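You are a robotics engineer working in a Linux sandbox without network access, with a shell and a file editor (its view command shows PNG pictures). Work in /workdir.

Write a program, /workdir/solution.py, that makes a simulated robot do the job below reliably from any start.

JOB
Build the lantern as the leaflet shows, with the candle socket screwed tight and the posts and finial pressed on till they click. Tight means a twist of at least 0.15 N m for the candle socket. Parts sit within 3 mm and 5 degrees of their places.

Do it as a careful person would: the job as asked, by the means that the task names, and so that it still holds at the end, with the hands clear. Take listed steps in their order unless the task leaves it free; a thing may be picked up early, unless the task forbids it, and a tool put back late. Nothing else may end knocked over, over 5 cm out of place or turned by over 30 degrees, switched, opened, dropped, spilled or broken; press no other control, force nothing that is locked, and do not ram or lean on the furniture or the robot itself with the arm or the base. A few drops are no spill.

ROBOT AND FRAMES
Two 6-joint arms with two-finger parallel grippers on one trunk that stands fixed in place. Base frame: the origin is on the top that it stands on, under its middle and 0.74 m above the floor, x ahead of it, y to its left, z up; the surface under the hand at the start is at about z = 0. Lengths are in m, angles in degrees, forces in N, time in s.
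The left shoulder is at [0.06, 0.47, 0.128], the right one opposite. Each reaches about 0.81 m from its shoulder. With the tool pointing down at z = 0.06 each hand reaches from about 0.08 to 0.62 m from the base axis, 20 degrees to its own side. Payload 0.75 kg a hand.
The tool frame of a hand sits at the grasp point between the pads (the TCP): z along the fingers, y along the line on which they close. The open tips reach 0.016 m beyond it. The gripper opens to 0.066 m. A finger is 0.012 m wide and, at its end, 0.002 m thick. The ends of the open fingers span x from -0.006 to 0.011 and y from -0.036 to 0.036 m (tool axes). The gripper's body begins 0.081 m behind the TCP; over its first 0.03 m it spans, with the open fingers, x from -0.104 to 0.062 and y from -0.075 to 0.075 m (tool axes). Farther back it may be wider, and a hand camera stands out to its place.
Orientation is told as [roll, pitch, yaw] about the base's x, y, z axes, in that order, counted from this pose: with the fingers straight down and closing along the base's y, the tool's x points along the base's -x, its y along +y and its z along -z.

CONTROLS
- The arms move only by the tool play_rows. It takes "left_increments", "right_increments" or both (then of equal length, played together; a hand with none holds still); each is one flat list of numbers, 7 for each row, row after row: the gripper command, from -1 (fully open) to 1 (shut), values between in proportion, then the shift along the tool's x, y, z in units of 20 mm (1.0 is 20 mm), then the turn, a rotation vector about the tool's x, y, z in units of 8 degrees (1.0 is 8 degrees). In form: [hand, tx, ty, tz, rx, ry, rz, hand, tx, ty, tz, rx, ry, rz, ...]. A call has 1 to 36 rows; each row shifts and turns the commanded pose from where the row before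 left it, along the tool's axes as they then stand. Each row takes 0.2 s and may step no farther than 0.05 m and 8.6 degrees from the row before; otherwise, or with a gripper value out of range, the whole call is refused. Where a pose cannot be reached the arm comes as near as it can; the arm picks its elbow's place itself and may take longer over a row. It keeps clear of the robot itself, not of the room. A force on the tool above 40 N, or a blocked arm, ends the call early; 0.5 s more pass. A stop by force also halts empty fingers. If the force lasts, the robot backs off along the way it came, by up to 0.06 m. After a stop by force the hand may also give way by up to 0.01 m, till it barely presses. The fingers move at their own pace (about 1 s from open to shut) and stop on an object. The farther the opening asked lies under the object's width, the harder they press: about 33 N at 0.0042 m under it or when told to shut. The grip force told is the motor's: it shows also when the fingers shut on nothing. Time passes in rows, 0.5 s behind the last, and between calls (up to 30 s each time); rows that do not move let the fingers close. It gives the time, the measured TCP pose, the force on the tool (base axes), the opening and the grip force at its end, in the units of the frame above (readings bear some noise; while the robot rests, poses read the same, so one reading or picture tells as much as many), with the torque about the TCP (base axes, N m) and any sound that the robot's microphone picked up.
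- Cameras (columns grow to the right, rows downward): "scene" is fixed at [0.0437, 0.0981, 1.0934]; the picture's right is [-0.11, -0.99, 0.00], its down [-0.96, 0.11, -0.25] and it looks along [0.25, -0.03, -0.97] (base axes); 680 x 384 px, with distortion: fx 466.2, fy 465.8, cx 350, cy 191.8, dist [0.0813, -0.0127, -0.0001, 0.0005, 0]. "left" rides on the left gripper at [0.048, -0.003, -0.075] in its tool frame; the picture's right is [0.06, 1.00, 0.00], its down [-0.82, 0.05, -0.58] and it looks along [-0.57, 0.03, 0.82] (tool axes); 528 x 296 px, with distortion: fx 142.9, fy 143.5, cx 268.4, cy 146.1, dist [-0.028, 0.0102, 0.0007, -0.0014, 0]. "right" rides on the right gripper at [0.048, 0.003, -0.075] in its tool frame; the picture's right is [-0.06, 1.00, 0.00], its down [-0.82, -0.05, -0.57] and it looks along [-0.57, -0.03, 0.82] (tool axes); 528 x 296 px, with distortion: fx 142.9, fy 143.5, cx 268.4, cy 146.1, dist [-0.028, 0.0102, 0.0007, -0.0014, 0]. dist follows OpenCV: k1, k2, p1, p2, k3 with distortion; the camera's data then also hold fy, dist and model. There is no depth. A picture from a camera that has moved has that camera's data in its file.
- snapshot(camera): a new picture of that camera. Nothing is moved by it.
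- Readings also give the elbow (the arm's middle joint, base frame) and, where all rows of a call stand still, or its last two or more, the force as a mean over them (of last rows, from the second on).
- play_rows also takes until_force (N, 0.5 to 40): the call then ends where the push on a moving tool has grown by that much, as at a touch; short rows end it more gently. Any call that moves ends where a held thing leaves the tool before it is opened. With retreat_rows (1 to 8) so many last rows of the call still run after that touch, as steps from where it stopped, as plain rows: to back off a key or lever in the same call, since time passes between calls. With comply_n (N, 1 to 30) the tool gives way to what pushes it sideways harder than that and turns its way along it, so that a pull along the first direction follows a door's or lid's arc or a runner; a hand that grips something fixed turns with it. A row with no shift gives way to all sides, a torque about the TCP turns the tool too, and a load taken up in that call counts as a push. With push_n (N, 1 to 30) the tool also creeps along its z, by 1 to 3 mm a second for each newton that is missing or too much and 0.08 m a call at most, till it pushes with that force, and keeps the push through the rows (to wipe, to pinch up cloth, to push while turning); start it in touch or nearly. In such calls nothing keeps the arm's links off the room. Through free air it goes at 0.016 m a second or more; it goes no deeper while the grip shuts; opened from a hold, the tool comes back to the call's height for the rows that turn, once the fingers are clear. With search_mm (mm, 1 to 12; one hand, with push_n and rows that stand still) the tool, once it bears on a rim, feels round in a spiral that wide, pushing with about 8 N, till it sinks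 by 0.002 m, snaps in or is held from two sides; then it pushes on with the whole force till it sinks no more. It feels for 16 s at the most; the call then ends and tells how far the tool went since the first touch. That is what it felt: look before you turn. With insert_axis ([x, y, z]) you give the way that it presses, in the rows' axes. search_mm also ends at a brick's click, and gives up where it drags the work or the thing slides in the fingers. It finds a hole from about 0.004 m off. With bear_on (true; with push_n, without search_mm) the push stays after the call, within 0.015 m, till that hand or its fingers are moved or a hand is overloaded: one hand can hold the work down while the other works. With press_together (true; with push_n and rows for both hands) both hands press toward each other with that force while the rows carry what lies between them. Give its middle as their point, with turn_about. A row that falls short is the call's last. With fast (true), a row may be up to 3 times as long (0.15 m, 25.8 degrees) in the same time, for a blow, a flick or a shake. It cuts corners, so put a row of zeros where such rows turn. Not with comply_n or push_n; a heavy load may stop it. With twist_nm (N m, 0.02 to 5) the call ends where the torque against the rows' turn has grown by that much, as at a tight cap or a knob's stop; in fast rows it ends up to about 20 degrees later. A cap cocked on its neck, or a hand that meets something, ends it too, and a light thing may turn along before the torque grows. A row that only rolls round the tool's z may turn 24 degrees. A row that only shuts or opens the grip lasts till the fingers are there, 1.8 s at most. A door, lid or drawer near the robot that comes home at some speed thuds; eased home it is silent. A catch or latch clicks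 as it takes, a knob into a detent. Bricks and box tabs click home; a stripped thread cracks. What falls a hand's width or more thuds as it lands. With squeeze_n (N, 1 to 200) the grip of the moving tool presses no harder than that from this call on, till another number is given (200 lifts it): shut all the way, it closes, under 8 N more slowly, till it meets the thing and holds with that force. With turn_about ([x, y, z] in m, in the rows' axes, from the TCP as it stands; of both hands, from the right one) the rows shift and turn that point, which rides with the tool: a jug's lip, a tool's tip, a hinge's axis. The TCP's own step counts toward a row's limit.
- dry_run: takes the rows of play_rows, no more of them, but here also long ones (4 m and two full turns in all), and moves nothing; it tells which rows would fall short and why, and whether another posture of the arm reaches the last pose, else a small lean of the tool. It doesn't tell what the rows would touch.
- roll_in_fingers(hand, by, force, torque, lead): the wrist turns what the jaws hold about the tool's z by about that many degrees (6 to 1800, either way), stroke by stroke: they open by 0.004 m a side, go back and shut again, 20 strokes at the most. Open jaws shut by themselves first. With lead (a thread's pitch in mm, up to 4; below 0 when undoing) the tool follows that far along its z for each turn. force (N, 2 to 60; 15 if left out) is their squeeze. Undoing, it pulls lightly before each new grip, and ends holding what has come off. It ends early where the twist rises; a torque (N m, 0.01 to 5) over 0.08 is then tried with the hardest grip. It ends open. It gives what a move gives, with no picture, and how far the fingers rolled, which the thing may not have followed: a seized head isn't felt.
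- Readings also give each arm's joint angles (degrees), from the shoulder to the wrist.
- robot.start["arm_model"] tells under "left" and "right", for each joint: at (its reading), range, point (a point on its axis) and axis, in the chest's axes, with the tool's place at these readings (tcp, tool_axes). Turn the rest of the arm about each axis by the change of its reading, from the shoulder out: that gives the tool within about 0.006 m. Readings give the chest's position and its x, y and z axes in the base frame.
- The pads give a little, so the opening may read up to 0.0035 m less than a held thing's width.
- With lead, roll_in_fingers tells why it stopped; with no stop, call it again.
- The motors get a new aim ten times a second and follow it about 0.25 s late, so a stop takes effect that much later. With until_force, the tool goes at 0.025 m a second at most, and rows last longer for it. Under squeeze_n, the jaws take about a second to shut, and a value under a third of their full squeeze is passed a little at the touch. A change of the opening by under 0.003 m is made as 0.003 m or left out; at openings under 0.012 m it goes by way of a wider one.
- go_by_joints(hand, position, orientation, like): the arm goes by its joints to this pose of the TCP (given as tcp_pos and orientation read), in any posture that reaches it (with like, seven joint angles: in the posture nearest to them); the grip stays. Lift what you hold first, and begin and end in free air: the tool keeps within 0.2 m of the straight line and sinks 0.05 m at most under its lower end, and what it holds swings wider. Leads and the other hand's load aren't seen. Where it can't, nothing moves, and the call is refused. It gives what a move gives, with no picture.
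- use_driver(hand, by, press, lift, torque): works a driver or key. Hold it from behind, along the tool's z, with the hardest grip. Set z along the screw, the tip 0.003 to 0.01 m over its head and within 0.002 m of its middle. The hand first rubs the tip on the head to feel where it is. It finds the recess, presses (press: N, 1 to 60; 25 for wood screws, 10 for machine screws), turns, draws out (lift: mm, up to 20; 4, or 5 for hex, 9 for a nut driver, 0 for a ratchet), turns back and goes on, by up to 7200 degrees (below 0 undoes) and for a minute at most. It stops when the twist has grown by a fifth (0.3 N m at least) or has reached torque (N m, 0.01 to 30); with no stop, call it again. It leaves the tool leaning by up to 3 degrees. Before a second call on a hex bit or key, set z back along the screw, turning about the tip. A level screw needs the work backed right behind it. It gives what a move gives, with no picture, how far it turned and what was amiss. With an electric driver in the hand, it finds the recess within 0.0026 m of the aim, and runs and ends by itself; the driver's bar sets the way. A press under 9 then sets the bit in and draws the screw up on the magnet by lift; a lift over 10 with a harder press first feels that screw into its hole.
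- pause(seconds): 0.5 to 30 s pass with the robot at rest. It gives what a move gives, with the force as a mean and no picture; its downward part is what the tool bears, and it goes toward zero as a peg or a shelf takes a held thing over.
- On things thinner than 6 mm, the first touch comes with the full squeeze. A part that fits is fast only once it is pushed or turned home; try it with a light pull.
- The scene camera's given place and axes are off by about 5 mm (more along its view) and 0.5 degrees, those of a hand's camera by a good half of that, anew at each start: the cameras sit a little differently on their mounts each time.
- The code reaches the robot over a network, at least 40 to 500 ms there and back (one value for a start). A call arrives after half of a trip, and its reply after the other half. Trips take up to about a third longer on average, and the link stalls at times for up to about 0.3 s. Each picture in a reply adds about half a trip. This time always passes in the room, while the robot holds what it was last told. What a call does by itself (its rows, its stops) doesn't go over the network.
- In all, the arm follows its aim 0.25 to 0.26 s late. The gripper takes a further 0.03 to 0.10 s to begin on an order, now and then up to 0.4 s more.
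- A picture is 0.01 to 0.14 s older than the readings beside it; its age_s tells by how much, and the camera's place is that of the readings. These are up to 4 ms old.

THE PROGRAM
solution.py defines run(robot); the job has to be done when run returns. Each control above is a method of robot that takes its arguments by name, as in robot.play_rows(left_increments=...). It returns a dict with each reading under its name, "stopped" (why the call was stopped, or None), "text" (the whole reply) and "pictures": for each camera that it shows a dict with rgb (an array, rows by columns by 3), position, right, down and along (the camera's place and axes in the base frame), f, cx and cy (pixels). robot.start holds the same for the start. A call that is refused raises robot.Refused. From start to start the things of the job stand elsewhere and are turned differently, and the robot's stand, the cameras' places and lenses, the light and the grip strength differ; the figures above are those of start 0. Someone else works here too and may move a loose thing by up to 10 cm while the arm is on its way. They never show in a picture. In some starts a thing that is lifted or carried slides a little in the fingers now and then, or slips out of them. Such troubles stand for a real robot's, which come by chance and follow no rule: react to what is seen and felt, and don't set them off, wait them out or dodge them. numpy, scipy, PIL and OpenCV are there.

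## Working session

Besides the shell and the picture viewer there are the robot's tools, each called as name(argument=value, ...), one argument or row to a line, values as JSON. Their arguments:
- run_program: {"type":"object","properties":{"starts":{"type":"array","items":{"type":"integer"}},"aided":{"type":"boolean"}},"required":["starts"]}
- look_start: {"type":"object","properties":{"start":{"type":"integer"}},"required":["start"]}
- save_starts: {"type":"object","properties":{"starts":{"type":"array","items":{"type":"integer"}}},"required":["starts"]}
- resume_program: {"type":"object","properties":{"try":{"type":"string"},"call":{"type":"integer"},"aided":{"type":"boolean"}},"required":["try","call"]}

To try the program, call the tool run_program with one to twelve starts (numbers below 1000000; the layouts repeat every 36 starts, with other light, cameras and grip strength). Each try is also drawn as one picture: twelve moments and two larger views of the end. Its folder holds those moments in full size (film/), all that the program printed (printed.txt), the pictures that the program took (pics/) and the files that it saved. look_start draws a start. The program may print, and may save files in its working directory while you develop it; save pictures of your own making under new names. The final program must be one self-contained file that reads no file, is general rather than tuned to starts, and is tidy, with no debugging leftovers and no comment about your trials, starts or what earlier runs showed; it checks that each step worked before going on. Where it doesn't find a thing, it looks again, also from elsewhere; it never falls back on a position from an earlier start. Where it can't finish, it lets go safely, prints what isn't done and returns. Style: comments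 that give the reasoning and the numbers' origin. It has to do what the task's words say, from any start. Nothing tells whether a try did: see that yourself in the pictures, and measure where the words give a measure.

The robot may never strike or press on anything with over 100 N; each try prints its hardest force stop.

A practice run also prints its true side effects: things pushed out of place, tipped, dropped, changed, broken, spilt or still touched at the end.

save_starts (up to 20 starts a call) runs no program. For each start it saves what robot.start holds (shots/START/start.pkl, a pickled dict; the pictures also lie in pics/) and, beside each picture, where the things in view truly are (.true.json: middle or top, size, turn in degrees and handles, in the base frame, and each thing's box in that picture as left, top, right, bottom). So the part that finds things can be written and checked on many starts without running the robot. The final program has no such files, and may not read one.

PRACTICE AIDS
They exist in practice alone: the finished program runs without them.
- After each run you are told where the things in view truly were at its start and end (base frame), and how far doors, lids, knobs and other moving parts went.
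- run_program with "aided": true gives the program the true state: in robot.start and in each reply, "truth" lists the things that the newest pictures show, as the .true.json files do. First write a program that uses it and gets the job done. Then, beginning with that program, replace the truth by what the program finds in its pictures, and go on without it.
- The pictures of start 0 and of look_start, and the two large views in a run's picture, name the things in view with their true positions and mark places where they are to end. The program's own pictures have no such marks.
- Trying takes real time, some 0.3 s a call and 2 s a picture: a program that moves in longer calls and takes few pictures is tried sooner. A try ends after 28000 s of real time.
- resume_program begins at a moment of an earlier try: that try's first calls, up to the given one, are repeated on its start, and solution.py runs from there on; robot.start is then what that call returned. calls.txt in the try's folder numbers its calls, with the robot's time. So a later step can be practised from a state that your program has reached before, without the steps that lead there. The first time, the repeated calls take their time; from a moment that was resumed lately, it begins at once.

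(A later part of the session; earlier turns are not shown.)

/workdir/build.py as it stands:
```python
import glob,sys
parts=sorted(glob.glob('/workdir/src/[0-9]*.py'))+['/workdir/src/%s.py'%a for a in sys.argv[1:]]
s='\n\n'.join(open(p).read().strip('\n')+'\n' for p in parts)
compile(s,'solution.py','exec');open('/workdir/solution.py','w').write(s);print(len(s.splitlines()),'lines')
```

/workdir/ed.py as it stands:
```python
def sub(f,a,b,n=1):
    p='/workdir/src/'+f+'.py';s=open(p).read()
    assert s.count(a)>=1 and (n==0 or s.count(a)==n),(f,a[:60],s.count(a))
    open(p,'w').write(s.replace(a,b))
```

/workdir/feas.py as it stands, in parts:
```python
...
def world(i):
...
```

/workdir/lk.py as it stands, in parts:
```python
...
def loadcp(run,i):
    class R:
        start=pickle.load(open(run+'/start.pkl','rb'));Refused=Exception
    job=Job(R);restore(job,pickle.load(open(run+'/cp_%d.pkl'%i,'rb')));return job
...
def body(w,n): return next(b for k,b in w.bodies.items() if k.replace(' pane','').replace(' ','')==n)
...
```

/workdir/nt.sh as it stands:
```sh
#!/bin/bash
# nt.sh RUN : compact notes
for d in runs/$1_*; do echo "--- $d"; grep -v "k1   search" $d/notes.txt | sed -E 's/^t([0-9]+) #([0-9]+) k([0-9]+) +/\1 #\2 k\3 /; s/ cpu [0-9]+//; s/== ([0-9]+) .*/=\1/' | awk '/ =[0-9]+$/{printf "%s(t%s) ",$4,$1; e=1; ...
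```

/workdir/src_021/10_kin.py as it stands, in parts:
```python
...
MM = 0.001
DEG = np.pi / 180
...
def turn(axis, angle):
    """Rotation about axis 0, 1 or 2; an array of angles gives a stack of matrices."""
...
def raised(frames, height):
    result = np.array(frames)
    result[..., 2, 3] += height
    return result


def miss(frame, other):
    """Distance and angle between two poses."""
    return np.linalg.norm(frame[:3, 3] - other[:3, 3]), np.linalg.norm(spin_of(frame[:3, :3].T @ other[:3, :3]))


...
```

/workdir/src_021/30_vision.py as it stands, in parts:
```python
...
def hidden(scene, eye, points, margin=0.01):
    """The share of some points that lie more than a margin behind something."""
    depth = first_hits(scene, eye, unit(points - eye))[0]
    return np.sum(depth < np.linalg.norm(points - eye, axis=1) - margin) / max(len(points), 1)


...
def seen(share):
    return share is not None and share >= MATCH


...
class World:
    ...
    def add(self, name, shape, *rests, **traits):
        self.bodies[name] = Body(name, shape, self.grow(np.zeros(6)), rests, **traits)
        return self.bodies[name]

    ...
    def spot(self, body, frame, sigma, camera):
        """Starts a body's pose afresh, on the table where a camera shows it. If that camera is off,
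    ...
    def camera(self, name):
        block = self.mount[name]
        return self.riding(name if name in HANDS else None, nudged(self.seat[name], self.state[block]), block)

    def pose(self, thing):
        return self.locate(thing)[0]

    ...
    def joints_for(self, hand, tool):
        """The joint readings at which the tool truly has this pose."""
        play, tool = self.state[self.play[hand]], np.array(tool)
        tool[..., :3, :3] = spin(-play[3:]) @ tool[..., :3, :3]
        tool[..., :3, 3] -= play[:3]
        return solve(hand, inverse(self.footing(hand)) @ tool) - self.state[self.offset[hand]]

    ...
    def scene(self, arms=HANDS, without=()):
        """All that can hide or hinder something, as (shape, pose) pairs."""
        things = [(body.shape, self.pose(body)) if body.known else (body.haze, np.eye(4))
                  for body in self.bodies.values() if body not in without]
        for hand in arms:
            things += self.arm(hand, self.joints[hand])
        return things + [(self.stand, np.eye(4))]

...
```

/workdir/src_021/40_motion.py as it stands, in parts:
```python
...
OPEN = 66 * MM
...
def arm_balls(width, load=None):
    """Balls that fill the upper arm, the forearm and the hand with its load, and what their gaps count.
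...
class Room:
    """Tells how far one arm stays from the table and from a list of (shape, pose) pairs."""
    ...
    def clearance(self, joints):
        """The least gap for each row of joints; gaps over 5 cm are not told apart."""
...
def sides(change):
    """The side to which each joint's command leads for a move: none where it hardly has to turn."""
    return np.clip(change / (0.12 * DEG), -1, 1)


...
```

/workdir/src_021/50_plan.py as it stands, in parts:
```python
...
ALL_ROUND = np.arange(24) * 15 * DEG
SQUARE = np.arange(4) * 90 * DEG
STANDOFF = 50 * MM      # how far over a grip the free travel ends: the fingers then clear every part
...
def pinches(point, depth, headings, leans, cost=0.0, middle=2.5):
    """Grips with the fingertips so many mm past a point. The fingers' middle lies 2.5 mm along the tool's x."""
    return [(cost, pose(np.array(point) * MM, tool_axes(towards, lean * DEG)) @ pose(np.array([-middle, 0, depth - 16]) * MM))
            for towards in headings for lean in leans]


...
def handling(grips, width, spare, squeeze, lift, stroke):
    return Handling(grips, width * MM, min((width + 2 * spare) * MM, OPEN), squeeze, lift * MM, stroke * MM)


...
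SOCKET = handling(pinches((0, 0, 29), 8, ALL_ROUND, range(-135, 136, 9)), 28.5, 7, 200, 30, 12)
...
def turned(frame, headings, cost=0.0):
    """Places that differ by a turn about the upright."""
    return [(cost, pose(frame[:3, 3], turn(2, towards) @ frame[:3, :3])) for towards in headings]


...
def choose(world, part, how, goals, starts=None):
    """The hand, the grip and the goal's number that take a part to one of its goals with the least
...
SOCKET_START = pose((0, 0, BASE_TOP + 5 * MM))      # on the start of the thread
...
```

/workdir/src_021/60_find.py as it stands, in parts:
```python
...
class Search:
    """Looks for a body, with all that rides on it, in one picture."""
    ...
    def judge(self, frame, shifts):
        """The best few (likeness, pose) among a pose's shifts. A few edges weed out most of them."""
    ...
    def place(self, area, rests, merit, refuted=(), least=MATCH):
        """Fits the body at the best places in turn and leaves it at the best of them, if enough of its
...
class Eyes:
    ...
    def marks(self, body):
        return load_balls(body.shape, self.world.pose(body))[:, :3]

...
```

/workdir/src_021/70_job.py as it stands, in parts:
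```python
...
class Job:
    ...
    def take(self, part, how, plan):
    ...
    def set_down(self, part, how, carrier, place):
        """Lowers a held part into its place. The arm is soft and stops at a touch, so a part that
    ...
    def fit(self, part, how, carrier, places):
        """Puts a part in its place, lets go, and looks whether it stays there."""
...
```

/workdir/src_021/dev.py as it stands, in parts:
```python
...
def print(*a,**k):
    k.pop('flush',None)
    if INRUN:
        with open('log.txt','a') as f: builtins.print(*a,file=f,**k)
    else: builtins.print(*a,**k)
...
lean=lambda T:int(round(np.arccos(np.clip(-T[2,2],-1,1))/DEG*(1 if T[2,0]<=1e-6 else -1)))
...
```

View /workdir/v/a.png

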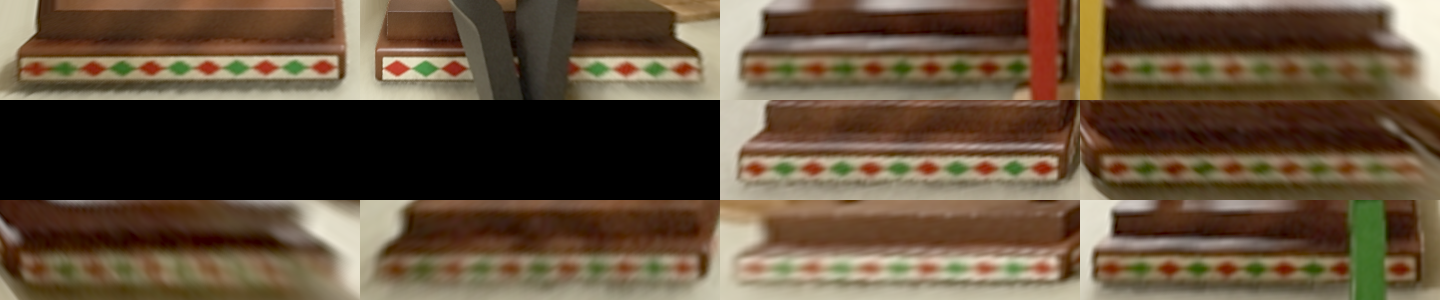

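```bash
cd /workdir && grep -h "twist_nm" runs/019_*/log.txt runs/021_*/log.txt | grep -B1 "asked" | grep -v "^--" | sed 's/{.*}//; s/(left hand): torque grew by amount asked//' | paste - - - | cut -c1-200; export OMP_NUM_THREADS=1; python3 - <<'EOF'
from lk import *
job=loadcp('runs/021_start23',1);w=job.world
goals=[(c,w.pose(job.base)@p) for c,p in turned(SOCKET_START,ALL_ROUND)]
plan=choose(w,job.socket,SOCKET,goals)[0];print(plan.cost,lean(w.pose(job.socket)@plan.grip))
q=w.joints_for('left',raised(w.pose(job.socket)@plan.grip,STANDOFF))
for wd in(OPEN,SOCKET.opening): print(Room(w,'left',w.scene(['right']),arm_balls(wd)).clearance(q))
job=loadcp('runs/021_start14',0);print(job.candle.local[:3,3])
EOF
python3 lk.py 021_14 2,13 candle 60
```

```text
  #95 t302 l r33  F[-1  5 -1] w26.1   Mz 0.17	  #99 t317 l r33  F[ 2 -2  1] w26.1 row 32   Mz -0.42	  #100 t318 l r8  F[ 1 -1  0] w26.1 row 4   Mz -0.40
  #121 t368 l r33  F[0 0 0] w28.2   Mz 0.11	  #125 t385 l r33  F[1 1 0] w26.2 row 33   Mz -0.43	  #126 t386 l r8  F[1 0 0] w26.2 row 4   Mz -0.39
  #90 t234 l r33  F[0 0 0] w26.2   Mz 0.12	  #94 t251 l r33  F[ 1 -1  1] w26.2 row 30   Mz -0.27	  #95 t252 l r8  F[1 0 1] w26.2 row 4   Mz -0.29
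  #94 t302 l r33  F[ 0 -1  1] w26.2   Mz 0.12	  #98 t316 l r33  F[ 1 -2  0] w26.2 row 29   Mz -0.36	  #99 t317 l r8  F[ 2 -2  0] w26.1 row 4   Mz -0.40
  #97 t342 l r33  F[-3  1 -1] w26.1   Mz 0.09	  #101 t356 l r33  F[0 0 1] w26.2 row 31   Mz -0.46	  #102 t358 l r8  F[1 0 1] w26.2 row 4   Mz -0.44
  #96 t306 l r33  F[-1  3  0] w27.7   Mz 0.13	  #100 t321 l r33  F[-1  4  0] w27.7 row 31   Mz -0.32	  #101 t322 l r8  F[-1  3  0] w27.7 row 4   Mz -0.34
  #91 t242 l r33  F[ 0 -2  3] w26.2   Mz 0.08	  #95 t257 l r33  F[0 0 1] w26.2 row 31   Mz -0.29	  #96 t258 l r8  F[0 0 1] w26.2 row 4   Mz -0.24
15.930057279955372 -23
[-0.]
[0.]
[ 0.1 -0.   0. ]Traceback (most recent call last):
  File "/workdir/lk.py", line 26, in <module>
    b=B[-1];c=pic.pixels(carry(inverse(w.camera(pic.camera)[0])@w.pose(b),b.shape.corners.mean(0)))
                                                                ~~~~~~^^^
  File "/workdir/src/30_vision.py", line 331, in pose
    return self.locate(thing)[0]
           ~~~~~~~~~~~^^^^^^^
  File "/workdir/src/30_vision.py", line 317, in locate
    return self.riding(thing.parent, thing.local, thing.block)
           ~~~~~~~~~~~^^^^^^^^^^^^^^^^^^^^^^^^^^^^^^^^^^^^^^^^
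  File "/workdir/src/30_vision.py", line 321, in riding
    frame = carrier @ local
            ~~~~~~~~^~~~~~~
ValueError: matmul: Input operand 1 does not have enough dimensions (has 0, gufunc core with signature (n?,k),(k,m?)->(n?,m?) requires 1)
```

```bash
cd /workdir && python3 - <<'EOF'
from ed import sub
sub('50_plan','''# round it; squeeze in N; lift: what frees it from where it stands; stroke: its way into its place.
Handling = collections.namedtuple("Handling", "grips width opening squeeze lift stroke")''','''# round it; squeeze in N; lift: what frees it from where it stands; stroke: its way into its place;
# others: handlings that only serve to get it out of a tight spot.
Handling = collections.namedtuple("Handling", "grips width opening squeeze lift stroke others")''')
sub('50_plan','''def handling(grips, width, spare, squeeze, lift, stroke):
    return Handling(grips, width * MM, min((width + 2 * spare) * MM, OPEN), squeeze, lift * MM, stroke * MM)
''','''def handling(grips, width, spare, squeeze, lift, stroke, *others):
    return Handling(grips, width * MM, min((width + 2 * spare) * MM, OPEN), squeeze, lift * MM, stroke * MM, others)


def by_the_ends(length):
    """For a lying part: this turns the hand by a right angle against a grip on its sides."""
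    grips = [(1.0, pose(np.array([0, 0, length / 2]) * MM, turn(0, 90 * DEG)) @ grip)
             for _, grip in pinches((0, 0, 0), 6, SQUARE[::2], range(-60, 61, 10))]
    return handling([(cost, pose(axes=turn(2, side)) @ grip) for cost, grip in grips for side in SQUARE[1::2]],
                    length, 7, 15, 25, 0)
''')
sub('50_plan','28.5, 7, 200, 30, 12)','28.5, 7, 200, 30, 12, by_the_ends(38.5))')
sub('50_plan','28, 7, 200, 30, 12)','28, 7, 200, 30, 12, by_the_ends(34))')
sub('70_job','''        plan = choose(self.world, part, how._replace(stroke=5 * MM), ends)[0] if ends else direct
        if plan.cost >= direct.cost:
            return False
        self.take(part, how, plan)
        self.set_down(part, how._replace(stroke=5 * MM), None, ends[plan.goal][1])
''','''        ways = [way._replace(stroke=5 * MM) for way in (how, *how.others) if ends]
        plan, how = min([(direct, None)] + [(choose(self.world, part, way, ends)[0], way) for way in ways],
                        key=lambda option: option[0].cost)
        if how is None:
            return False
        self.take(part, how, plan)
        self.set_down(part, how, None, ends[plan.goal][1])
''')
sub('70_job','''        if not stations:
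            return False
        onward = choose(self.world, part, how, goals, [station for station, _ in stations])
''','''        onward = choose(self.world, part, how, goals, [station for station, _ in stations]) if stations else []
''')
sub('40_motion','if ends[1] < -2 * MM:','if ends[1] < -4 * MM:')
sub('60_find','''            eye = world.camera(hand)[0]
            if (seen(shares[body]) and body not in self.confirmed and miss(world.pose(body), eye)[0] < 0.36
                    and hidden(world.scene(without=[body]), eye[:3, 3], self.marks(body)) < 0.6):
                self.confirmed.add(body)
''','''            # The few edges of a small thing may match by chance, so its colours have to agree as well.
            if (seen(shares[body]) and body not in self.confirmed and miss(world.pose(body), world.camera(hand)[0])[0] < 0.36
                    and (body.parent or body.large or Search(world, picture, body).merit(shares[body]) > 0.2)):
                self.confirmed.add(body)
''')
sub('60_find','''    def scan(self''','''    def merit(self, share):
        """How well the body matches where it is, from 0 to 1, given the share of its edges that fit."""
        return share * sum(score for score, _ in self.judge(self.body.local, np.zeros((1, 3))))

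    def scan(self''')
sub('60_find','''value = odds * share * sum(score for score, _ in self.judge(body.local, np.zeros((1, 3))))''','''value = odds * self.merit(share)''')
sub('60_find','''        self.merit = merit
''','')
sub('60_find','''        self.tint = tint - np''','''        self.tint = tint - np''')
sub('dev',"""'m%.2f'%self.merit,""","""'m%.2f'%(self.merit(1) if r else 0),""")
EOF
sed -i 's/S.merit/S.merit(1)/g' hs.py
export OMP_NUM_THREADS=1 OPENBLAS_NUM_THREADS=1; python3 mock.py 0 1 4 2>&1 | cut -c1-260 > f1.txt & python3 mock.py 23 10 26 2>&1 | cut -c1-260; wait; cat f1.txt
```

```text
23 dis:l-12(2)-12 soc:l-10(6)-10R soc:l-36(2)54 swl225 can:l0(0)0 pos:l30(1)30 pos:l10(0)10 pos:l0(0)0 pos:l0(0)0 gre:r40(1)40 blu:l40(3)40 red:l50(4)50 yel:r40(2)40 fra:r25(1)25 roo:r40(2)40 fin:l-34(1)48 | 821s 207 calls cpu 15
10 dis:l0(2)0 soc:l0(5)0R soc:l-36(2)54 swl225 can:l0(0)0 pos:l0(0)0 pos:l0(0)0 pos:l0(0)0 pos:l0(0)0 gre:l10(0)10 blu:l10(0)10 red:l10(0)10 yel:l10(0)10 fra:l25(1)25 roo:l40(2)40 fin:l-13(9)-13R fin:l-28(2)54 | 797s 211 calls cpu 14
26 dis:l0(1)0 soc:l0(5)0R soc:l-36(2)54 swl225 can:l20(1)20 pos:l30(1)30 pos:l20(0)20 pos:l10(0)10 pos:l20(0)20 gre:l40(2)40 blu:l40(2)40 red:r40(2)40 yel:r50(3)50 fra:r25(2)25 roo:r40(2)40 fin:l13(9)13R fin:l-34(1)48 | 842s 215 calls cpu 17
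0 dis:l0(1)0 soc:l30(7)30R soc:l-36(2)54 swl225 can:l10(0)10 pos:l40(1)40 pos:l20(0)20 pos:l20(0)20 pos:l0(0)0 gre:l40(2)40 blu:l50(3)50 red:l40(2)40 yel:l50(3)50 fra:r35(2)35 roo:r50(3)50 fin:l-22(2)60 | 795s 205 calls cpu 14
1 dis:l-12(2)-12 soc:l-27(2)63 swl225 can:l0(0)0 pos:l20(0)20 pos:l10(0)10 pos:l0(0)0 pos:l0(0)0 gre:l40(1)40 blu:l40(1)40 red:l30(2)30 yel:l40(2)40 fra:r35(2)35 roo:r50(3)50 fin:l-13(9)-13R fin:l-34(1)48 | 833s 207 calls cpu 16
4 dis:l0(1)0 soc:l27(3)-63 swl225 can:l10(0)10 pos:l30(1)30 pos:l20(0)20 pos:l10(0)10 pos:l0(0)0 blu:r30(2)30 gre:l40(10)40 red:r30(1)30 yel:r30(1)30 fra:r15(1)15 roo:r30(1)30 fin:l-4(3)78 | 792s 201 calls cpu 14
```

```bash
cd /workdir && python3 build.py dev
```

```text
2337 lines
```

run_program(
  starts=[0,1,4,14,5,28,10,26],
  aided=true,
)

```text
start 0: the program ran to its end; ended at 946 s after 451 calls; force stops 1, the hardest at 40 N; side effects: none; picture: runs/022_start0/film.png
truly, at the start (base frame, m): lantern base middle [0.365, 0.074, 0.026], turned 174.0 degrees; drip dish middle [0.166, 0.12, 0.006], turned -153.0 degrees; lantern candle middle [0.475, 0.241, 0.031], turned 107.0 degrees; blue pane middle [0.268, -0.143, 0.072], turned -72.0 degrees; yellow pane middle [0.354, -0.115, 0.072], turned -72.0 degrees; red pane middle [0.311, -0.129, 0.072], turned -72.0 degrees; green pane middle [0.222, -0.157, 0.072], turned -72.0 degrees; top frame middle [0.434, -0.31, 0.007], turned 18.0 degrees; tin roof middle [0.238, -0.328, 0.04], turned -23.0 degrees; candle socket middle [0.505, 0.381, 0.015], turned 117.0 degrees; grooved post middle [0.292, 0.38, 0.088], turned -75.0 degrees; grooved post middle [0.306, 0.325, 0.088], turned -75.0 degrees; grooved post middle [0.32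, 0.271, 0.088], turned -75.0 degrees; grooved post middle [0.334, 0.217, 0.088], turned -75.0 degrees; roof finial middle [0.285, 0.454, 0.013], turned -59.0 degrees; post holder middle [0.313, 0.298, 0.012], turned -75.0 degrees
truly, at the end (base frame, m): lantern base middle [0.364, 0.074, 0.026], turned 173.0 degrees; red pane middle [0.31, 0.079, 0.1], turned -97.0 degrees; top frame middle [0.365, 0.074, 0.173], turned -7.0 degrees; tin roof middle [0.366, 0.073, 0.209], turned -97.0 degrees; grooved post middle [0.316, 0.135, 0.1], turned -97.0 degrees; grooved post middle [0.303, 0.026, 0.1], turned -96.0 degrees; roof finial middle [0.366, 0.073, 0.254], turned 119.0 degrees; post holder middle [0.313, 0.299, 0.012], turned -76.0 degrees; tack tin middle [0.64, -0.45, 0.146], turned -90.0 degrees; glue tin middle [0.64, 0.53, 0.159], turned -90.0 degrees; beeswax tin middle [0.64, 0.66, 0.139], turned -90.0 degrees

start 1: the program ran to its end; ended at 1020 s after 505 calls; force stops 0; side effects: none; picture: runs/022_start1/film.png
truly, at the start (base frame, m): lantern base middle [0.276, 0.1, 0.026], turned -87.0 degrees; drip dish middle [0.425, 0.052, 0.006], turned -20.0 degrees; lantern candle middle [0.115, 0.146, 0.031], turned -39.0 degrees; blue pane middle [0.329, -0.084, 0.072], turned -72.0 degrees; yellow pane middle [0.415, -0.056, 0.072], turned -72.0 degrees; red pane middle [0.372, -0.07, 0.072], turned -72.0 degrees; green pane middle [0.283, -0.099, 0.072], turned -72.0 degrees; top frame middle [0.394, -0.311, 0.007], turned 130.0 degrees; tin roof middle [0.196, -0.309, 0.04], turned 84.0 degrees; candle socket middle [0.134, 0.332, 0.015], turned 112.0 degrees; grooved post middle [0.346, 0.398, 0.088], turned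 -86.0 degrees; grooved post middle [0.35, 0.342, 0.088], turned -86.0 degrees; grooved post middle [0.354, 0.286, 0.088], turned -86.0 degrees; grooved post middle [0.357, 0.23, 0.088], turned -86.0 degrees; roof finial middle [0.492, 0.352, 0.013], turned 133.0 degrees; post holder middle [0.352, 0.314, 0.012], turned -86.0 degrees
truly, at the end (base frame, m): lantern base middle [0.275, 0.101, 0.026], turned -88.0 degrees; red pane middle [0.22, 0.098, 0.1], turned -88.0 degrees; top frame middle [0.276, 0.102, 0.173], turned 92.0 degrees; tin roof middle [0.276, 0.103, 0.209], turned 2.0 degrees; grooved post middle [0.222, 0.044, 0.1], turned -178.0 degrees; grooved post middle [0.218, 0.154, 0.1], turned -178.0 degrees; roof finial middle [0.276, 0.103, 0.254], turned 99.0 degrees; glue tin middle [0.64, 0.53, 0.159], turned -90.0 degrees; beeswax tin middle [0.64, 0.66, 0.139], turned -90.0 degrees; tack tin middle [0.64, -0.45, 0.146], turned -90.0 degrees

start 4: the program ran to its end; ended at 927 s after 463 calls; force stops 0; side effects: none; picture: runs/022_start4/film.png
truly, at the start (base frame, m): lantern base middle [0.224, 0.013, 0.026], turned -88.0 degrees; drip dish middle [0.417, 0.097, 0.006], turned 156.0 degrees; lantern candle middle [0.086, 0.266, 0.031], turned 78.0 degrees; blue pane middle [0.29, -0.164, 0.072], turned -123.0 degrees; yellow pane middle [0.365, -0.213, 0.072], turned -123.0 degrees; red pane middle [0.327, -0.188, 0.072], turned -123.0 degrees; green pane middle [0.249, -0.138, 0.072], turned -123.0 degrees; top frame middle [0.416, -0.372, 0.007], turned -18.0 degrees; tin roof middle [0.018, -0.258, 0.04], turned -155.0 degrees; candle socket middle [0.359, 0.345, 0.015], turned 45.0 degrees;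 grooved post middle [0.214, 0.321, 0.088], turned -67.0 degrees; grooved post middle [0.235, 0.269, 0.088], turned -67.0 degrees; grooved post middle [0.257, 0.217, 0.088], turned -67.0 degrees; grooved post middle [0.279, 0.166, 0.088], turned -67.0 degrees; roof finial middle [0.068, 0.103, 0.013], turned -143.0 degrees; pane holder middle [0.307, -0.175, 0.017], turned -123.0 degrees
truly, at the end (base frame, m): lantern base middle [0.223, 0.014, 0.026], turned -88.0 degrees; red pane middle [0.167, 0.014, 0.1], turned -88.0 degrees; top frame middle [0.222, 0.013, 0.173], turned 92.0 degrees; tin roof middle [0.222, 0.012, 0.209], turned -178.0 degrees; grooved post middle [0.166, 0.068, 0.1], turned -89.0 degrees; grooved post middle [0.169, -0.042, 0.1], turned -88.0 degrees; roof finial middle [0.222, 0.012, 0.254], turned 52.0 degrees; glue tin middle [0.59, 0.48, 0.159], turned -90.0 degrees; beeswax tin middle [0.59, 0.61, 0.139], turned -90.0 degrees; tack tin middle [0.59, -0.5, 0.146], turned -90.0 degrees

start 14: the program ran to its end; ended at 1068 s after 484 calls; force stops 0; side effects: none; picture: runs/022_start14/film.png
truly, at the start (base frame, m): lantern base middle [0.224, 0.061, 0.026], turned 81.0 degrees; drip dish middle [0.18, 0.28, 0.006], turned -154.0 degrees; lantern candle middle [0.323, 0.506, 0.031], turned -72.0 degrees; blue pane middle [0.312, -0.113, 0.072], turned -100.0 degrees; yellow pane middle [0.4, -0.129, 0.072], turned -100.0 degrees; red pane middle [0.356, -0.121, 0.072], turned -100.0 degrees; green pane middle [0.265, -0.104, 0.072], turned -100.0 degrees; top frame middle [0.465, -0.332, 0.007], turned -180.0 degrees; tin roof middle [0.188, -0.296, 0.04], turned 87.0 degrees; candle socket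 middle [0.373, 0.433, 0.015], turned -139.0 degrees; grooved post middle [0.273, 0.382, 0.088], turned -93.0 degrees; grooved post middle [0.27, 0.326, 0.088], turned -93.0 degrees; grooved post middle [0.267, 0.27, 0.088], turned -93.0 degrees; grooved post middle [0.265, 0.214, 0.088], turned -93.0 degrees; roof finial middle [0.353, 0.209, 0.013], turned -89.0 degrees; pane holder middle [0.332, -0.117, 0.017], turned -100.0 degrees
truly, at the end (base frame, m): lantern base middle [0.222, 0.06, 0.026], turned 83.0 degrees; red pane middle [0.215, 0.005, 0.1], turned -8.0 degrees; top frame middle [0.222, 0.061, 0.173], turned -97.0 degrees; tin roof middle [0.222, 0.06, 0.209], turned 172.0 degrees; grooved post middle [0.269, -0.001, 0.1], turned 173.0 degrees; grooved post middle [0.16, 0.013, 0.1], turned 173.0 degrees; grooved post middle [0.174, 0.122, 0.1], turned -97.0 degrees; roof finial middle [0.222, 0.06, 0.254], turned 137.0 degrees; post holder middle [0.266, 0.3, 0.012], turned -93.0 degrees; glue tin middle [0.64, 0.53, 0.159], turned -90.0 degrees; beeswax tin middle [0.64, 0.66, 0.139], turned -90.0 degrees

start 5: the program ran to its end; ended at 1076 s after 454 calls; force stops 0; side effects: none; picture: runs/022_start5/film.png
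truly, at the start (base frame, m): lantern base middle [0.346, 0.062, 0.026], turned -100.0 degrees; drip dish middle [0.09, 0.207, 0.006], turned 69.0 degrees; lantern candle middle [0.487, 0.268, 0.031], turned 64.0 degrees; blue pane middle [0.288, -0.112, 0.072], turned -92.0 degrees; yellow pane middle [0.378, -0.116, 0.072], turned -92.0 degrees; red pane middle [0.333, -0.114, 0.072], turned -92.0 degrees; green pane middle [0.24, -0.11, 0.072], turned -92.0 degrees; top frame middle [0.446, -0.398, 0.007], turned 147.0 degrees; tin roof middle [0.141, -0.274, 0.04], turned 77.0 degrees; candle socket middle [0.451, 0.21, 0.015], turned 71.0 degrees; grooved post middle [0.38, 0.418, 0.088], turned -105.0 degrees; grooved post middle [0.365, 0.364, 0.088], turned -105.0 degrees; grooved post middle [0.351, 0.31, 0.088], turned -105.0 degrees; grooved post middle [0.336, 0.256, 0.088], turned -105.0 degrees; roof finial middle [0.183, 0.394, 0.013], turned 2.0 degrees; pane holder middle [0.309, -0.113, 0.017], turned -92.0 degrees
truly, at the end (base frame, m): lantern base middle [0.345, 0.064, 0.026], turned -101.0 degrees; blue pane middle [0.356, 0.118, 0.1], turned -11.0 degrees; green pane middle [0.291, 0.074, 0.1], turned -100.0 degrees; top frame middle [0.345, 0.063, 0.173], turned -101.0 degrees; tin roof middle [0.346, 0.064, 0.209], turned -12.0 degrees; grooved post middle [0.28, 0.02, 0.1], turned 169.0 degrees; grooved post middle [0.409, 0.108, 0.1], turned -101.0 degrees; grooved post middle [0.301, 0.128, 0.1], turned -101.0 degrees; roof finial middle [0.183, 0.394, 0.013], turned 2.0 degrees; glue tin middle [0.64, 0.53, 0.159], turned -90.0 degrees; beeswax tin middle [0.64, 0.66, 0.139], turned -90.0 degrees; tack tin middle [0.64, -0.45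, 0.146], turned -90.0 degrees
GAVE UP the finial

start 28: the program ran to its end; ended at 858 s after 352 calls; force stops 0; side effects: far red is still touched; picture: runs/022_start28/film.png
truly, at the start (base frame, m): lantern base middle [0.28, -0.009, 0.026], turned 87.0 degrees; drip dish middle [0.213, 0.311, 0.006], turned -179.0 degrees; lantern candle middle [0.04, 0.173, 0.031], turned 116.0 degrees; blue pane middle [0.321, -0.177, 0.072], turned -108.0 degrees; yellow pane middle [0.406, -0.205, 0.072], turned -108.0 degrees; red pane middle [0.363, -0.191, 0.072], turned -108.0 degrees; green pane middle [0.275, -0.162, 0.072], turned -108.0 degrees; top frame middle [0.355, -0.427, 0.007], turned -69.0 degrees; tin roof middle [0.111, -0.251, 0.04], turned -156.0 degrees; candle socket middle [0.09, 0.008, 0.015], turned 28.0 degrees; grooved post middle [0.323, 0.327, 0.088], turned -56.0 degrees; grooved post middle [0.355, 0.28, 0.088], turned -56.0 degrees; grooved post middle [0.386, 0.234, 0.088], turned -56.0 degrees; grooved post middle [0.417, 0.187, 0.088], turned -56.0 degrees; roof finial middle [0.138, 0.115, 0.013], turned 159.0 degrees; pane holder middle [0.341, -0.183, 0.017], turned -108.0 degrees
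truly, at the end (base frame, m): lantern base middle [0.276, -0.547, 0.035], turned -4.0 degrees; drip dish middle [0.274, -0.548, 0.051], turned 72.0 degrees; lantern candle middle [0.27, -0.548, 0.096], turned 55.0 degrees; blue pane middle [0.264, -0.603, 0.107], turned 175.0 degrees; yellow pane middle [0.495, -0.49, 0.074], turned -159.0 degrees; red pane middle [0.256, -0.523, 0.23], turned 160.0 degrees; green pane middle [0.322, -0.553, 0.114], turned -94.0 degrees; top frame middle [0.355, -0.428, 0.007], turned -69.0 degrees; tin roof middle [0.111, -0.251, 0.04], turned -156.0 degrees; candle socket middle [0.273, -0.548, 0.066], turned 78.0 degrees; grooved post middle [0.21, -0.599, 0.101], turned 177.0 degrees; grooved post middle [0.327, -0.497, 0.114], turned 175.0 degrees; grooved post middle [0.319, -0.607, 0.113], turned 176.0 degrees; grooved post middle [0.218, -0.489, 0.103], turned 176.0 degrees; roof finial middle [0.138, 0.115, 0.013], turned 159.0 degrees; pane holder middle [0.473, -0.424, 0.017], turned -159.0 degrees
CRASH

start 10: the program ran to its end; ended at 1359 s after 451 calls; force stops 1, the hardest at 47 N; side effects: none; picture: runs/022_start10/film.png
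truly, at the start (base frame, m): lantern base middle [0.153, 0.23, 0.026], turned 53.0 degrees; drip dish middle [0.23, 0.459, 0.006], turned 144.0 degrees; lantern candle middle [0.476, 0.239, 0.031], turned -47.0 degrees; blue pane middle [0.197, 0.015, 0.072], turned -77.0 degrees; yellow pane middle [0.285, 0.035, 0.072], turned -77.0 degrees; red pane middle [0.241, 0.025, 0.072], turned -77.0 degrees; green pane middle [0.15, 0.004, 0.072], turned -77.0 degrees; top frame middle [0.426, -0.022, 0.007], turned -99.0 degrees; tin roof middle [0.118, -0.204, 0.04], turned -174.0 degrees; candle socket middle [0.466, 0.317, 0.015], turned 162.0 degrees; grooved post middle [0.325, 0.546, 0.088], turned -92.0 degrees; grooved post middle [0.323, 0.49, 0.088], turned -92.0 degrees; grooved post middle [0.321, 0.434, 0.088], turned -92.0 degrees; grooved post middle [0.319, 0.379, 0.088], turned -92.0 degrees; roof finial middle [0.49, 0.478, 0.013], turned -134.0 degrees; tack tin middle [0.64, -0.35, 0.146], turned -90.0 degrees
truly, at the end (base frame, m): lantern base middle [0.153, 0.234, 0.026], turned 51.0 degrees; drip dish middle [0.152, 0.233, 0.042], turned -72.0 degrees; lantern candle middle [0.153, 0.234, 0.087], turned -85.0 degrees; blue pane middle [0.213, -0.122, 0.019], turned -5.0 degrees; yellow pane middle [0.309, -0.064, 0.072], turned 155.0 degrees; red pane middle [0.328, -0.026, 0.072], turned 156.0 degrees; green pane middle [0.21, -0.12, 0.015], turned 113.0 degrees; top frame middle [0.473, -0.045, 0.007], turned -89.0 degrees; tin roof middle [0.118, -0.204, 0.04], turned -174.0 degrees; candle socket middle [0.153, 0.234, 0.057], turned 143.0 degrees; grooved post middle [0.23, 0.242, 0.1], turned -129.0 degrees; grooved post middle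 [0.161, 0.157, 0.1], turned -129.0 degrees; grooved post middle [0.075, 0.225, 0.1], turned 141.0 degrees; grooved post middle [0.144, 0.311, 0.1], turned -129.0 degrees; roof finial middle [0.49, 0.478, 0.013], turned -134.0 degrees; post holder middle [0.321, 0.463, 0.012], turned -92.0 degrees
GAVE UP the green and blue panes

start 26: the program ran to its end; ended at 921 s after 434 calls; force stops 0; side effects: none; picture: runs/022_start26/film.png
truly, at the start (base frame, m): lantern base middle [0.312, 0.045, 0.026], turned -88.0 degrees; drip dish middle [0.261, 0.28, 0.006], turned -17.0 degrees; lantern candle middle [0.408, 0.204, 0.031], turned 93.0 degrees; blue pane middle [0.292, -0.14, 0.072], turned -92.0 degrees; yellow pane middle [0.382, -0.144, 0.072], turned -92.0 degrees; red pane middle [0.337, -0.142, 0.072], turned -92.0 degrees; green pane middle [0.244, -0.138, 0.072], turned -92.0 degrees; top frame middle [0.412, -0.333, 0.007], turned -158.0 degrees; tin roof middle [0.112, -0.259, 0.04], turned -99.0 degrees; candle socket middle [0.131, 0.049, 0.015], turned -27.0 degrees; grooved post middle [0.493, 0.312, 0.088], turned -97.0 degrees; grooved post middle [0.486, 0.257, 0.088], turned -97.0 degrees; grooved post middle [0.478, 0.201, 0.088], turned -97.0 degrees; grooved post middle [0.471, 0.146, 0.088], turned -97.0 degrees; roof finial middle [0.478, 0.448, 0.013], turned -116.0 degrees; pane holder middle [0.313, -0.141, 0.017], turned -92.0 degrees
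truly, at the end (base frame, m): lantern base middle [0.311, 0.047, 0.026], turned -89.0 degrees; drip dish middle [0.311, 0.047, 0.042], turned -45.0 degrees; lantern candle middle [0.311, 0.047, 0.087], turned 85.0 degrees; blue pane middle [0.366, 0.049, 0.1], turned -89.0 degrees; yellow pane middle [0.313, -0.007, 0.1], turned -179.0 degrees; red pane middle [0.256, 0.046, 0.1], turned -89.0 degrees; green pane middle [0.31, 0.102, 0.1], turned 1.0 degrees; top frame middle [0.412, -0.333, 0.007], turned -158.0 degrees; tin roof middle [0.112, -0.259, 0.04], turned -99.0 degrees; candle socket middle [0.311, 0.047, 0.057], turned 37.0 degrees; grooved post middle [0.367, -0.007, 0.1], turned -179.0 degrees; grooved post middle [0.257, -0.009, 0.1], turned -178.0 degrees; grooved post middle [0.365, 0.103, 0.1], turned -178.0 degrees; grooved post middle [0.255, 0.101, 0.1], turned -179.0 degrees; roof finial middle [0.478, 0.448, 0.013], turned -116.0 degrees; tack tin middle [0.64, -0.45, 0.146], turned -90.0 degrees
GAVE UP the red and yellow panes
```

```bash
cd /workdir; ./nt.sh 022 | grep -v "search .* left k[0-9]* True m0.[2-9]. err [0-9] \|False m0.00 err -1 1s"
```

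```text
--- runs/022_start0
=0(t116) =1(t147) 
163 #50 k21 short 43.5
163 #50 k21 TROUBLE the socket does not let the fingers down round it 
192 #62 k26 SET socket on None lean -20
=2(t340) =3(t376) 
376 #145 k54 search rack scene k54 False m0.00 err -1 3s
394 #153 k57 search rack scene k57 False m0.00 err -1 3s
429 #172 k63 #172 t429 l r6  F[-11  13  34] w17.0 row 6 (left hand): force on tool passed its limit at 40 N (readings are from after stop) {'heard': 'snap'}
=4(t434) 
434 #176 k64 search rack scene k64 False m0.00 err -1 3s
451 #184 k67 search rack scene k67 False m0.00 err -1 3s
=5(t487) =6(t533) =7(t576) =8(t676) 
676 #310 k118 search rack scene k118 False m0.00 err -1 2s
732 #338 k130 search rack scene k130 False m0.00 err -1 2s
=9(t783) 
783 #363 k142 search rack scene k142 False m0.00 err -1 2s
=10(t831) 
831 #390 k154 search rack scene k154 False m0.00 err -1 2s
=11(t876) 
876 #419 k166 search rack scene k166 False m0.00 err -1 2s
896 #427 k169 search holder scene k169 True m0.43 err 7 1s
=12(t937) 
--- runs/022_start1
=0(t111) =1(t137) 
142 #49 k23 TROUBLE the socket is not where it was 
168 #61 k29 #61 t168 l r26  F[0 0 1] w0.0 row 14 (left hand): held thing left tool 
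168 #61 k29 TROUBLE a move was cut short: stopped in row 14 (left hand): the held thing left the tool; the commanded pose is now the measured one regrip
186 #68 k33 search socket left k33 False m0.00 err -1 2s
196 #73 k34 SET socket on None lean -9
=2(t344) =3(t377) =4(t414) =5(t462) =6(t502) =7(t547) =8(t640) 
728 #352 k146 short 133.9
752 #365 k150 short 132.9
763 #375 k154 short 133.4
=9(t782) =10(t831) 
892 #442 k182 short 13.9
=11(t921) 
945 #469 k193 SET finial on None lean -13
=12(t1011) 
--- runs/022_start10
93 #15 k7 TRUE MOVE rack [ 138. -128.    6.] -89.0
105 #18 k8 TRUE MOVE rack [  7. -61.  -6.] -12.0
122 #24 k11 TRUE MOVE rack [-11.  -3.   0.] 7.0
=0(t137) 
=1(t192) 
214 #59 k24 SET socket on None lean 0
=2(t380) 
380 #121 k40 TRUE MOVE base [0. 4. 0.] -2.0
=3(t431) 
=4(t482) 
=5(t540) 
=6(t588) 
=7(t639) 
651 #262 k93 TROUBLE the rack is not where it was 
675 #270 k98 search rack scene k98 False m0.00 err -1 5s
688 #272 k99 TRUE MOVE rack [ 9. -5.  0.] -5.0
688 #273 k100 search rack left k100 False m0.00 err -1 5s
704 #277 k102 search rack right k102 False m0.00 err -1 6s
714 #281 k104 search rack right k104 False m0.00 err -1 4s
730 #285 k106 search rack left k106 False m0.00 err -1 4s
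744 #289 k108 search rack left k108 False m0.00 err -1 6s
758 #293 k110 search rack right k110 False m0.00 err -1 7s
775 #297 k112 search rack left k112 False m0.00 err -1 5s
791 #301 k114 search rack right k114 False m0.00 err -1 5s
809 #305 k116 search rack left k116 False m0.00 err -1 5s
822 #308 k118 search rack left k118 False m0.00 err -1 5s
836 #311 k120 search rack left k120 False m0.00 err -1 5s
852 #315 k122 search rack right k122 False m0.00 err -1 6s
862 #318 k124 search rack right k124 False m0.00 err -1 5s
871 #321 k126 search rack right k126 False m0.00 err -1 8s
883 #324 k128 search rack right k128 False m0.00 err -1 6s
899 #328 k130 search rack left k130 False m0.00 err -1 6s
910 #331 k132 search rack left k132 False m0.00 err -1 5s
918 #334 k134 search rack left k134 False m0.00 err -1 5s
930 #338 k136 search rack right k136 False m0.00 err -1 6s
953 #343 k138 search rack left k138 False m0.00 err -1 5s
974 #348 k140 search rack right k140 False m0.00 err -1 6s
983 #351 k142 search rack right k142 False m0.00 err -1 5s
992 #352 k142 #352 t992 r r33  F[ 2 12  1] w65.9 row 12 (right hand): arm was blocked (hand on something outside) 
992 #352 k142 TROUBLE a move was cut short: stopped in row 12 (right hand): the arm was blocked (hand on something outside); the commanded pose is now the measured one re
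1003 #356 k145 TROUBLE the rack is not where it was 
1021 #360 k147 TRUE MOVE rack [-21. 169.   0.] 334.0
1029 #363 k149 search rack scene k149 False m0.00 err -1 2s
1029 #364 k150 search rack scene k150 False m0.00 err -1 6s
1044 #367 k152 search rack left k152 False m0.00 err -1 5s
1059 #371 k154 search rack right k154 False m0.00 err -1 6s
1069 #374 k156 search rack right k156 False m0.00 err -1 5s
1085 #378 k158 search rack left k158 False m0.00 err -1 4s
1099 #381 k160 search rack left k160 False m0.00 err -1 5s
1112 #385 k162 search rack right k162 False m0.00 err -1 6s
1127 #389 k164 search rack left k164 False m0.00 err -1 4s
1143 #393 k166 search rack right k166 False m0.00 err -1 5s
1160 #397 k168 search rack left k168 False m0.00 err -1 5s
1173 #400 k170 search rack left k170 False m0.00 err -1 5s
1186 #403 k172 search rack left k172 False m0.00 err -1 5s
1202 #407 k174 search rack right k174 False m0.00 err -1 5s
1212 #410 k176 search rack right k176 False m0.00 err -1 5s
1220 #413 k178 search rack right k178 False m0.00 err -1 5s
1230 #416 k180 search rack right k180 False m0.00 err -1 5s
1246 #420 k182 search rack left k182 False m0.00 err -1 5s
1255 #423 k184 search rack left k184 False m0.00 err -1 5s
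1264 #426 k186 search rack left k186 False m0.00 err -1 5s
1276 #430 k188 search rack right k188 False m0.00 err -1 5s
1284 #433 k190 search rack right k190 False m0.00 err -1 5s
1305 #438 k192 search rack left k192 False m0.00 err -1 4s
1326 #443 k194 search rack right k194 False m0.00 err -1 5s
1337 #444 k194 #444 t1337 r r36  F[0 0 1] w65.9 row 21 (right hand): force on tool passed its limit at 47 N (readings are from after stop) 
1337 #444 k194 TROUBLE a move was cut short: stopped in row 21 (right hand): the force on the tool passed its limit at 47 N (the readings are from after the stop); the co
1337 #445 k195 search rack scene k195 False m0.00 err -1 2s
1337 #446 k196 search rack scene k196 False m0.00 err -1 2s
1350 #448 k197 GAVE UP the green and blue panes

--- runs/022_start14
38 #4 k2 search candle scene k2 True m0.31 err 557 0s
134 #28 k13 search candle left k13 False m0.00 err -1 0s
139 #30 k14 search candle left k14 False m0.00 err -1 0s
148 #33 k15 search candle scene k15 False m0.00 err -1 0s
148 #34 k16 search candle scene k16 True m0.33 err 194 0s
155 #36 k17 search candle left k17 False m0.00 err -1 0s
155 #37 k18 search candle left k18 False m0.00 err -1 0s
168 #41 k20 search candle right k20 False m0.00 err -1 0s
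219 #60 k30 search candle left k30 False m0.00 err -1 0s
244 #71 k36 search candle right k36 False m0.00 err -1 0s
261 #78 k40 search candle left k40 False m0.00 err -1 0s
=0(t284) =1(t318) 
=2(t468) =3(t508) =4(t545) =5(t597) 
635 #258 k107 short 7.0
=6(t643) =7(t680) =8(t784) =9(t886) =10(t940) 
=11(t998) 
=12(t1058) 
--- runs/022_start26
=0(t101) =1(t132) 
150 #57 k24 SET socket on None lean 0
173 #67 k27 search socket left k27 True m0.32 err 24 1s
173 #67 k27 TROUBLE the socket lies otherwise than it seemed 
189 #72 k30 TROUBLE the socket is not where it was regrip
=2(t343) =3(t380) =4(t425) =5(t476) 
512 #229 k86 short 6.6
=6(t520) =7(t575) 
678 #314 k122 TROUBLE the blue pane sits 7 mm off its place 
678 #316 k124 search rack scene k124 False m0.00 err -1 2s
696 #326 k127 search rack scene k127 False m0.00 err -1 2s
=8(t720) 
720 #341 k136 search rack scene k136 False m0.00 err -1 2s
731 #343 k137 TROUBLE the rack is not where it was 
850 #400 k164 TROUBLE the yellow pane sits 8 mm off its place regrip
868 #408 k167 short 19.8
868 #408 k167 TROUBLE the yellow pane does not let the fingers down round it 
899 #424 k172 TROUBLE the yellow pane is not between the fingers, which shut to 0 mm regrip
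915 #432 k176 GAVE UP the red and yellow panes

--- runs/022_start28
=0(t108) =1(t145) 
165 #54 k23 SET socket on None lean -18
=2(t330) =3(t380) =4(t425) =5(t479) =6(t524) =7(t580) =8(t707) 
764 #321 k126 TROUBLE the red pane sits 5 mm off its place 
786 #333 k132 TRUE MOVE base [-21.   5.  44.] 1.0
786 #333 k132 TRUE MOVE rack [ -1. -16.   0.] 9.0
786 #334 k133 TROUBLE the base is not where it was regrip
789 #336 k134 TRUE MOVE base [ 2. -3. 33.] 0.0
789 #336 k134 search base scene k134 False m0.00 err -1 6s
804 #339 k135 TRUE MOVE base [  18. -539.  -68.] -94.0
822 #345 k137 TRUE MOVE rack [ 136. -224.    0.] -59.0
822 #345 k137 search base scene k137 False m0.00 err -1 4s
829 #348 k138 search base scene k138 False m0.00 err -1 18s
856 #351 k139 CRASH Traceback (most recent call last):
  File "solution.py", line 2332, in run
    if not job.attempt(step): note('GAVE UP',name);builtins.print('GAVE UP',name);break
           ~~~~~~~~~~~^^^^^^
  File "solution.py", line 2175, in attempt
    self.recover(trouble, regrip=count % 2 == 0)
    ~~~~~~~~~~~~^^^^^^^^^^^^^^^^^^^^^^^^^^^^^^^^
  File "solution.py", line 2249, in <lambda>
    f=getattr(cls,name);setattr(cls,name,lambda self,*a,**k:g(f,self,*a,**k))
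                                                            ~^^^^^^^^^^^^^^^
  File "solution.py", line 2321, in _
    def _(f,self,trouble,regrip): note('TROUBLE',trouble,'regrip' if regrip else '');return f(self,trouble,regrip)
                                                                                            ~^^^^^^^^^^^^^^^^^^^^^
  File "solution.py", line 2163, in recover
    self.eyes.find(missing)
    ~~~~~~~~~~~~~~^^^^^^^^^
  File "solution.py", line 2249, in <lambda>
    f=getattr(cls,name);setattr(cls,name,lambda self,*a,**k:g(f,self,*a,**k))
                                                            ~^^^^^^^^^^^^^^^
  File "solution.py", line 2297, in _
    def _(f,self,body): print(' FIND',body.name);return f(self,body)
                                                        ~^^^^^^^^^^^
  File "solution.py", line 1731, in find
    for camera, region in self.views(near) if rests else ():
                          ^^^^^^^^^^^^^^^^^^^^^^^^^^^^^^^^^
  File "solution.py", line 1710, in views
    self.look(hand, *self.standing(large=True))
    ~~~~~~~~~^^^^^^^^^^^^^^^^^^^^^^^^^^^^^^^^^^
  File "solution.py", line 2249, in <lambda>
    f=getattr(cls,name);setattr(cls,name,lambda self,*a,**k:g(f,self,*a,**k))
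                                                            ~^^^^^^^^^^^^^^^
  File "solution.py", line 2287, in _
    print('  look%d %s'%(DEV['k'],camera[0]),' '.join('%s:%.2f(%.1f %.1fd)%s'%(b.name.replace(' pane','').replace(' ',''),v,miss(before[b],b.local)[0]/MM,miss(before[b],b
                                             ~~~~~~~~^^^^^^^^^^^^^^^^^^^^^^^^^^^^^^^^^^^^^^^^^^^^^^^^^^^^^^^^^^^^^^^^^^^^^^^^^^^^^^^^^^^^^^^^^^^^^^^^^^^^^^^^^^^^^^^^^^^^^
  File "solution.py", line 2287, in <genexpr>
    print('  look%d %s'%(DEV['k'],camera[0]),' '.join('%s:%.2f(%.1f %.1fd)%s'%(b.name.replace(' pane','').replace(' ',''),v,miss(before[b],b.local)[0]/MM,miss(before[b],b
                                                                                                                                                                          
  File "solution.py", line 2266, in err_txt
    if B is not None and np.linalg.norm(B-t['centre'])<.4: e=e-(centre(w,job.base)-B)
                                                                ~~~~~~^^^^^^^^^^^^
  File "solution.py", line 2257, in centre
    def centre(w,b): return carry(w.pose(b),[0,0,MID.get(b.name.split()[0],64)*MM])
                                  ~~~~~~^^^
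  File "solution.py", line 819, in pose
    return self.locate(thing)[0]
           ~~~~~~~~~~~^^^^^^^
  File "solution.py", line 805, in locate
    return self.riding(thing.parent, thing.local, thing.block)
           ~~~~~~~~~~~^^^^^^^^^^^^^^^^^^^^^^^^^^^^^^^^^^^^^^^^
  File "solution.py", line 809, in riding
    frame = carrier @ local
            ~~~~~~~~^~~~~~~
ValueError: matmul: Input operand 1 does not have enough dimensions (has 0, gufunc core with signature (n?,k),(k,m?)->(n?,m?) requires 1)


--- runs/022_start4
38 #4 k2 search finial scene k2 False m0.00 err -1 2s
38 #4 k2 search candle scene k2 False m0.00 err -1 0s
99 #23 k11 search finial scene k11 False m0.00 err -1 0s
99 #24 k12 search finial scene k12 False m0.00 err -1 2s
128 #35 k18 search candle scene k18 False m0.00 err -1 0s
128 #36 k19 search candle scene k19 False m0.00 err -1 0s
=0(t140) =1(t168) 
=2(t295) =3(t334) =4(t366) 
414 #186 k74 short 14.9
=5(t430) =6(t466) =7(t511) 
583 #284 k114 short 6.2
583 #284 k114 TROUBLE the green pane does not let the fingers down round it 
=8(t655) =9(t746) 
778 #383 k156 #383 t778 l r34  F[1 0 5] w65.9  {'left hand out of reach, approached as far as the arm can': "row 11 (row 11: the arm can't take that pose from this postur
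778 #383 k156 TROUBLE a move was cut short: left hand out of reach, approached as far as the arm can 
=10(t803) =11(t850) 
=12(t914) 
--- runs/022_start5
39 #4 k2 search socket scene k2 True m0.23 err 431 2s
131 #27 k12 search socket left k12 False m0.00 err -1 0s
131 #28 k13 search socket left k13 False m0.00 err -1 0s
139 #31 k15 search socket scene k15 False m0.00 err -1 2s
149 #34 k17 search socket left k17 False m0.00 err -1 2s
155 #37 k19 search socket left k19 False m0.00 err -1 2s
161 #40 k21 search socket left k21 False m0.00 err -1 2s
167 #43 k23 search socket left k23 False m0.00 err -1 3s
176 #46 k25 search socket left k25 False m0.00 err -1 2s
=0(t191) =1(t234) 
=2(t390) =3(t434) =4(t488) =5(t543) =6(t593) =7(t632) =8(t751) 
815 #331 k140 TROUBLE the rack is not where it was 
874 #357 k150 short 118.1
898 #372 k154 short 124.7
922 #384 k158 short 8.7
=9(t928) =10(t990) =11(t1036) 
1048 #444 k189 TROUBLE there is no room for the left arm 
1048 #446 k191 TROUBLE there is no room for the left arm regrip
1048 #448 k193 TROUBLE there is no room for the left arm 
1048 #450 k195 TROUBLE there is no room for the left arm regrip
1048 #452 k197 GAVE UP the finial
```

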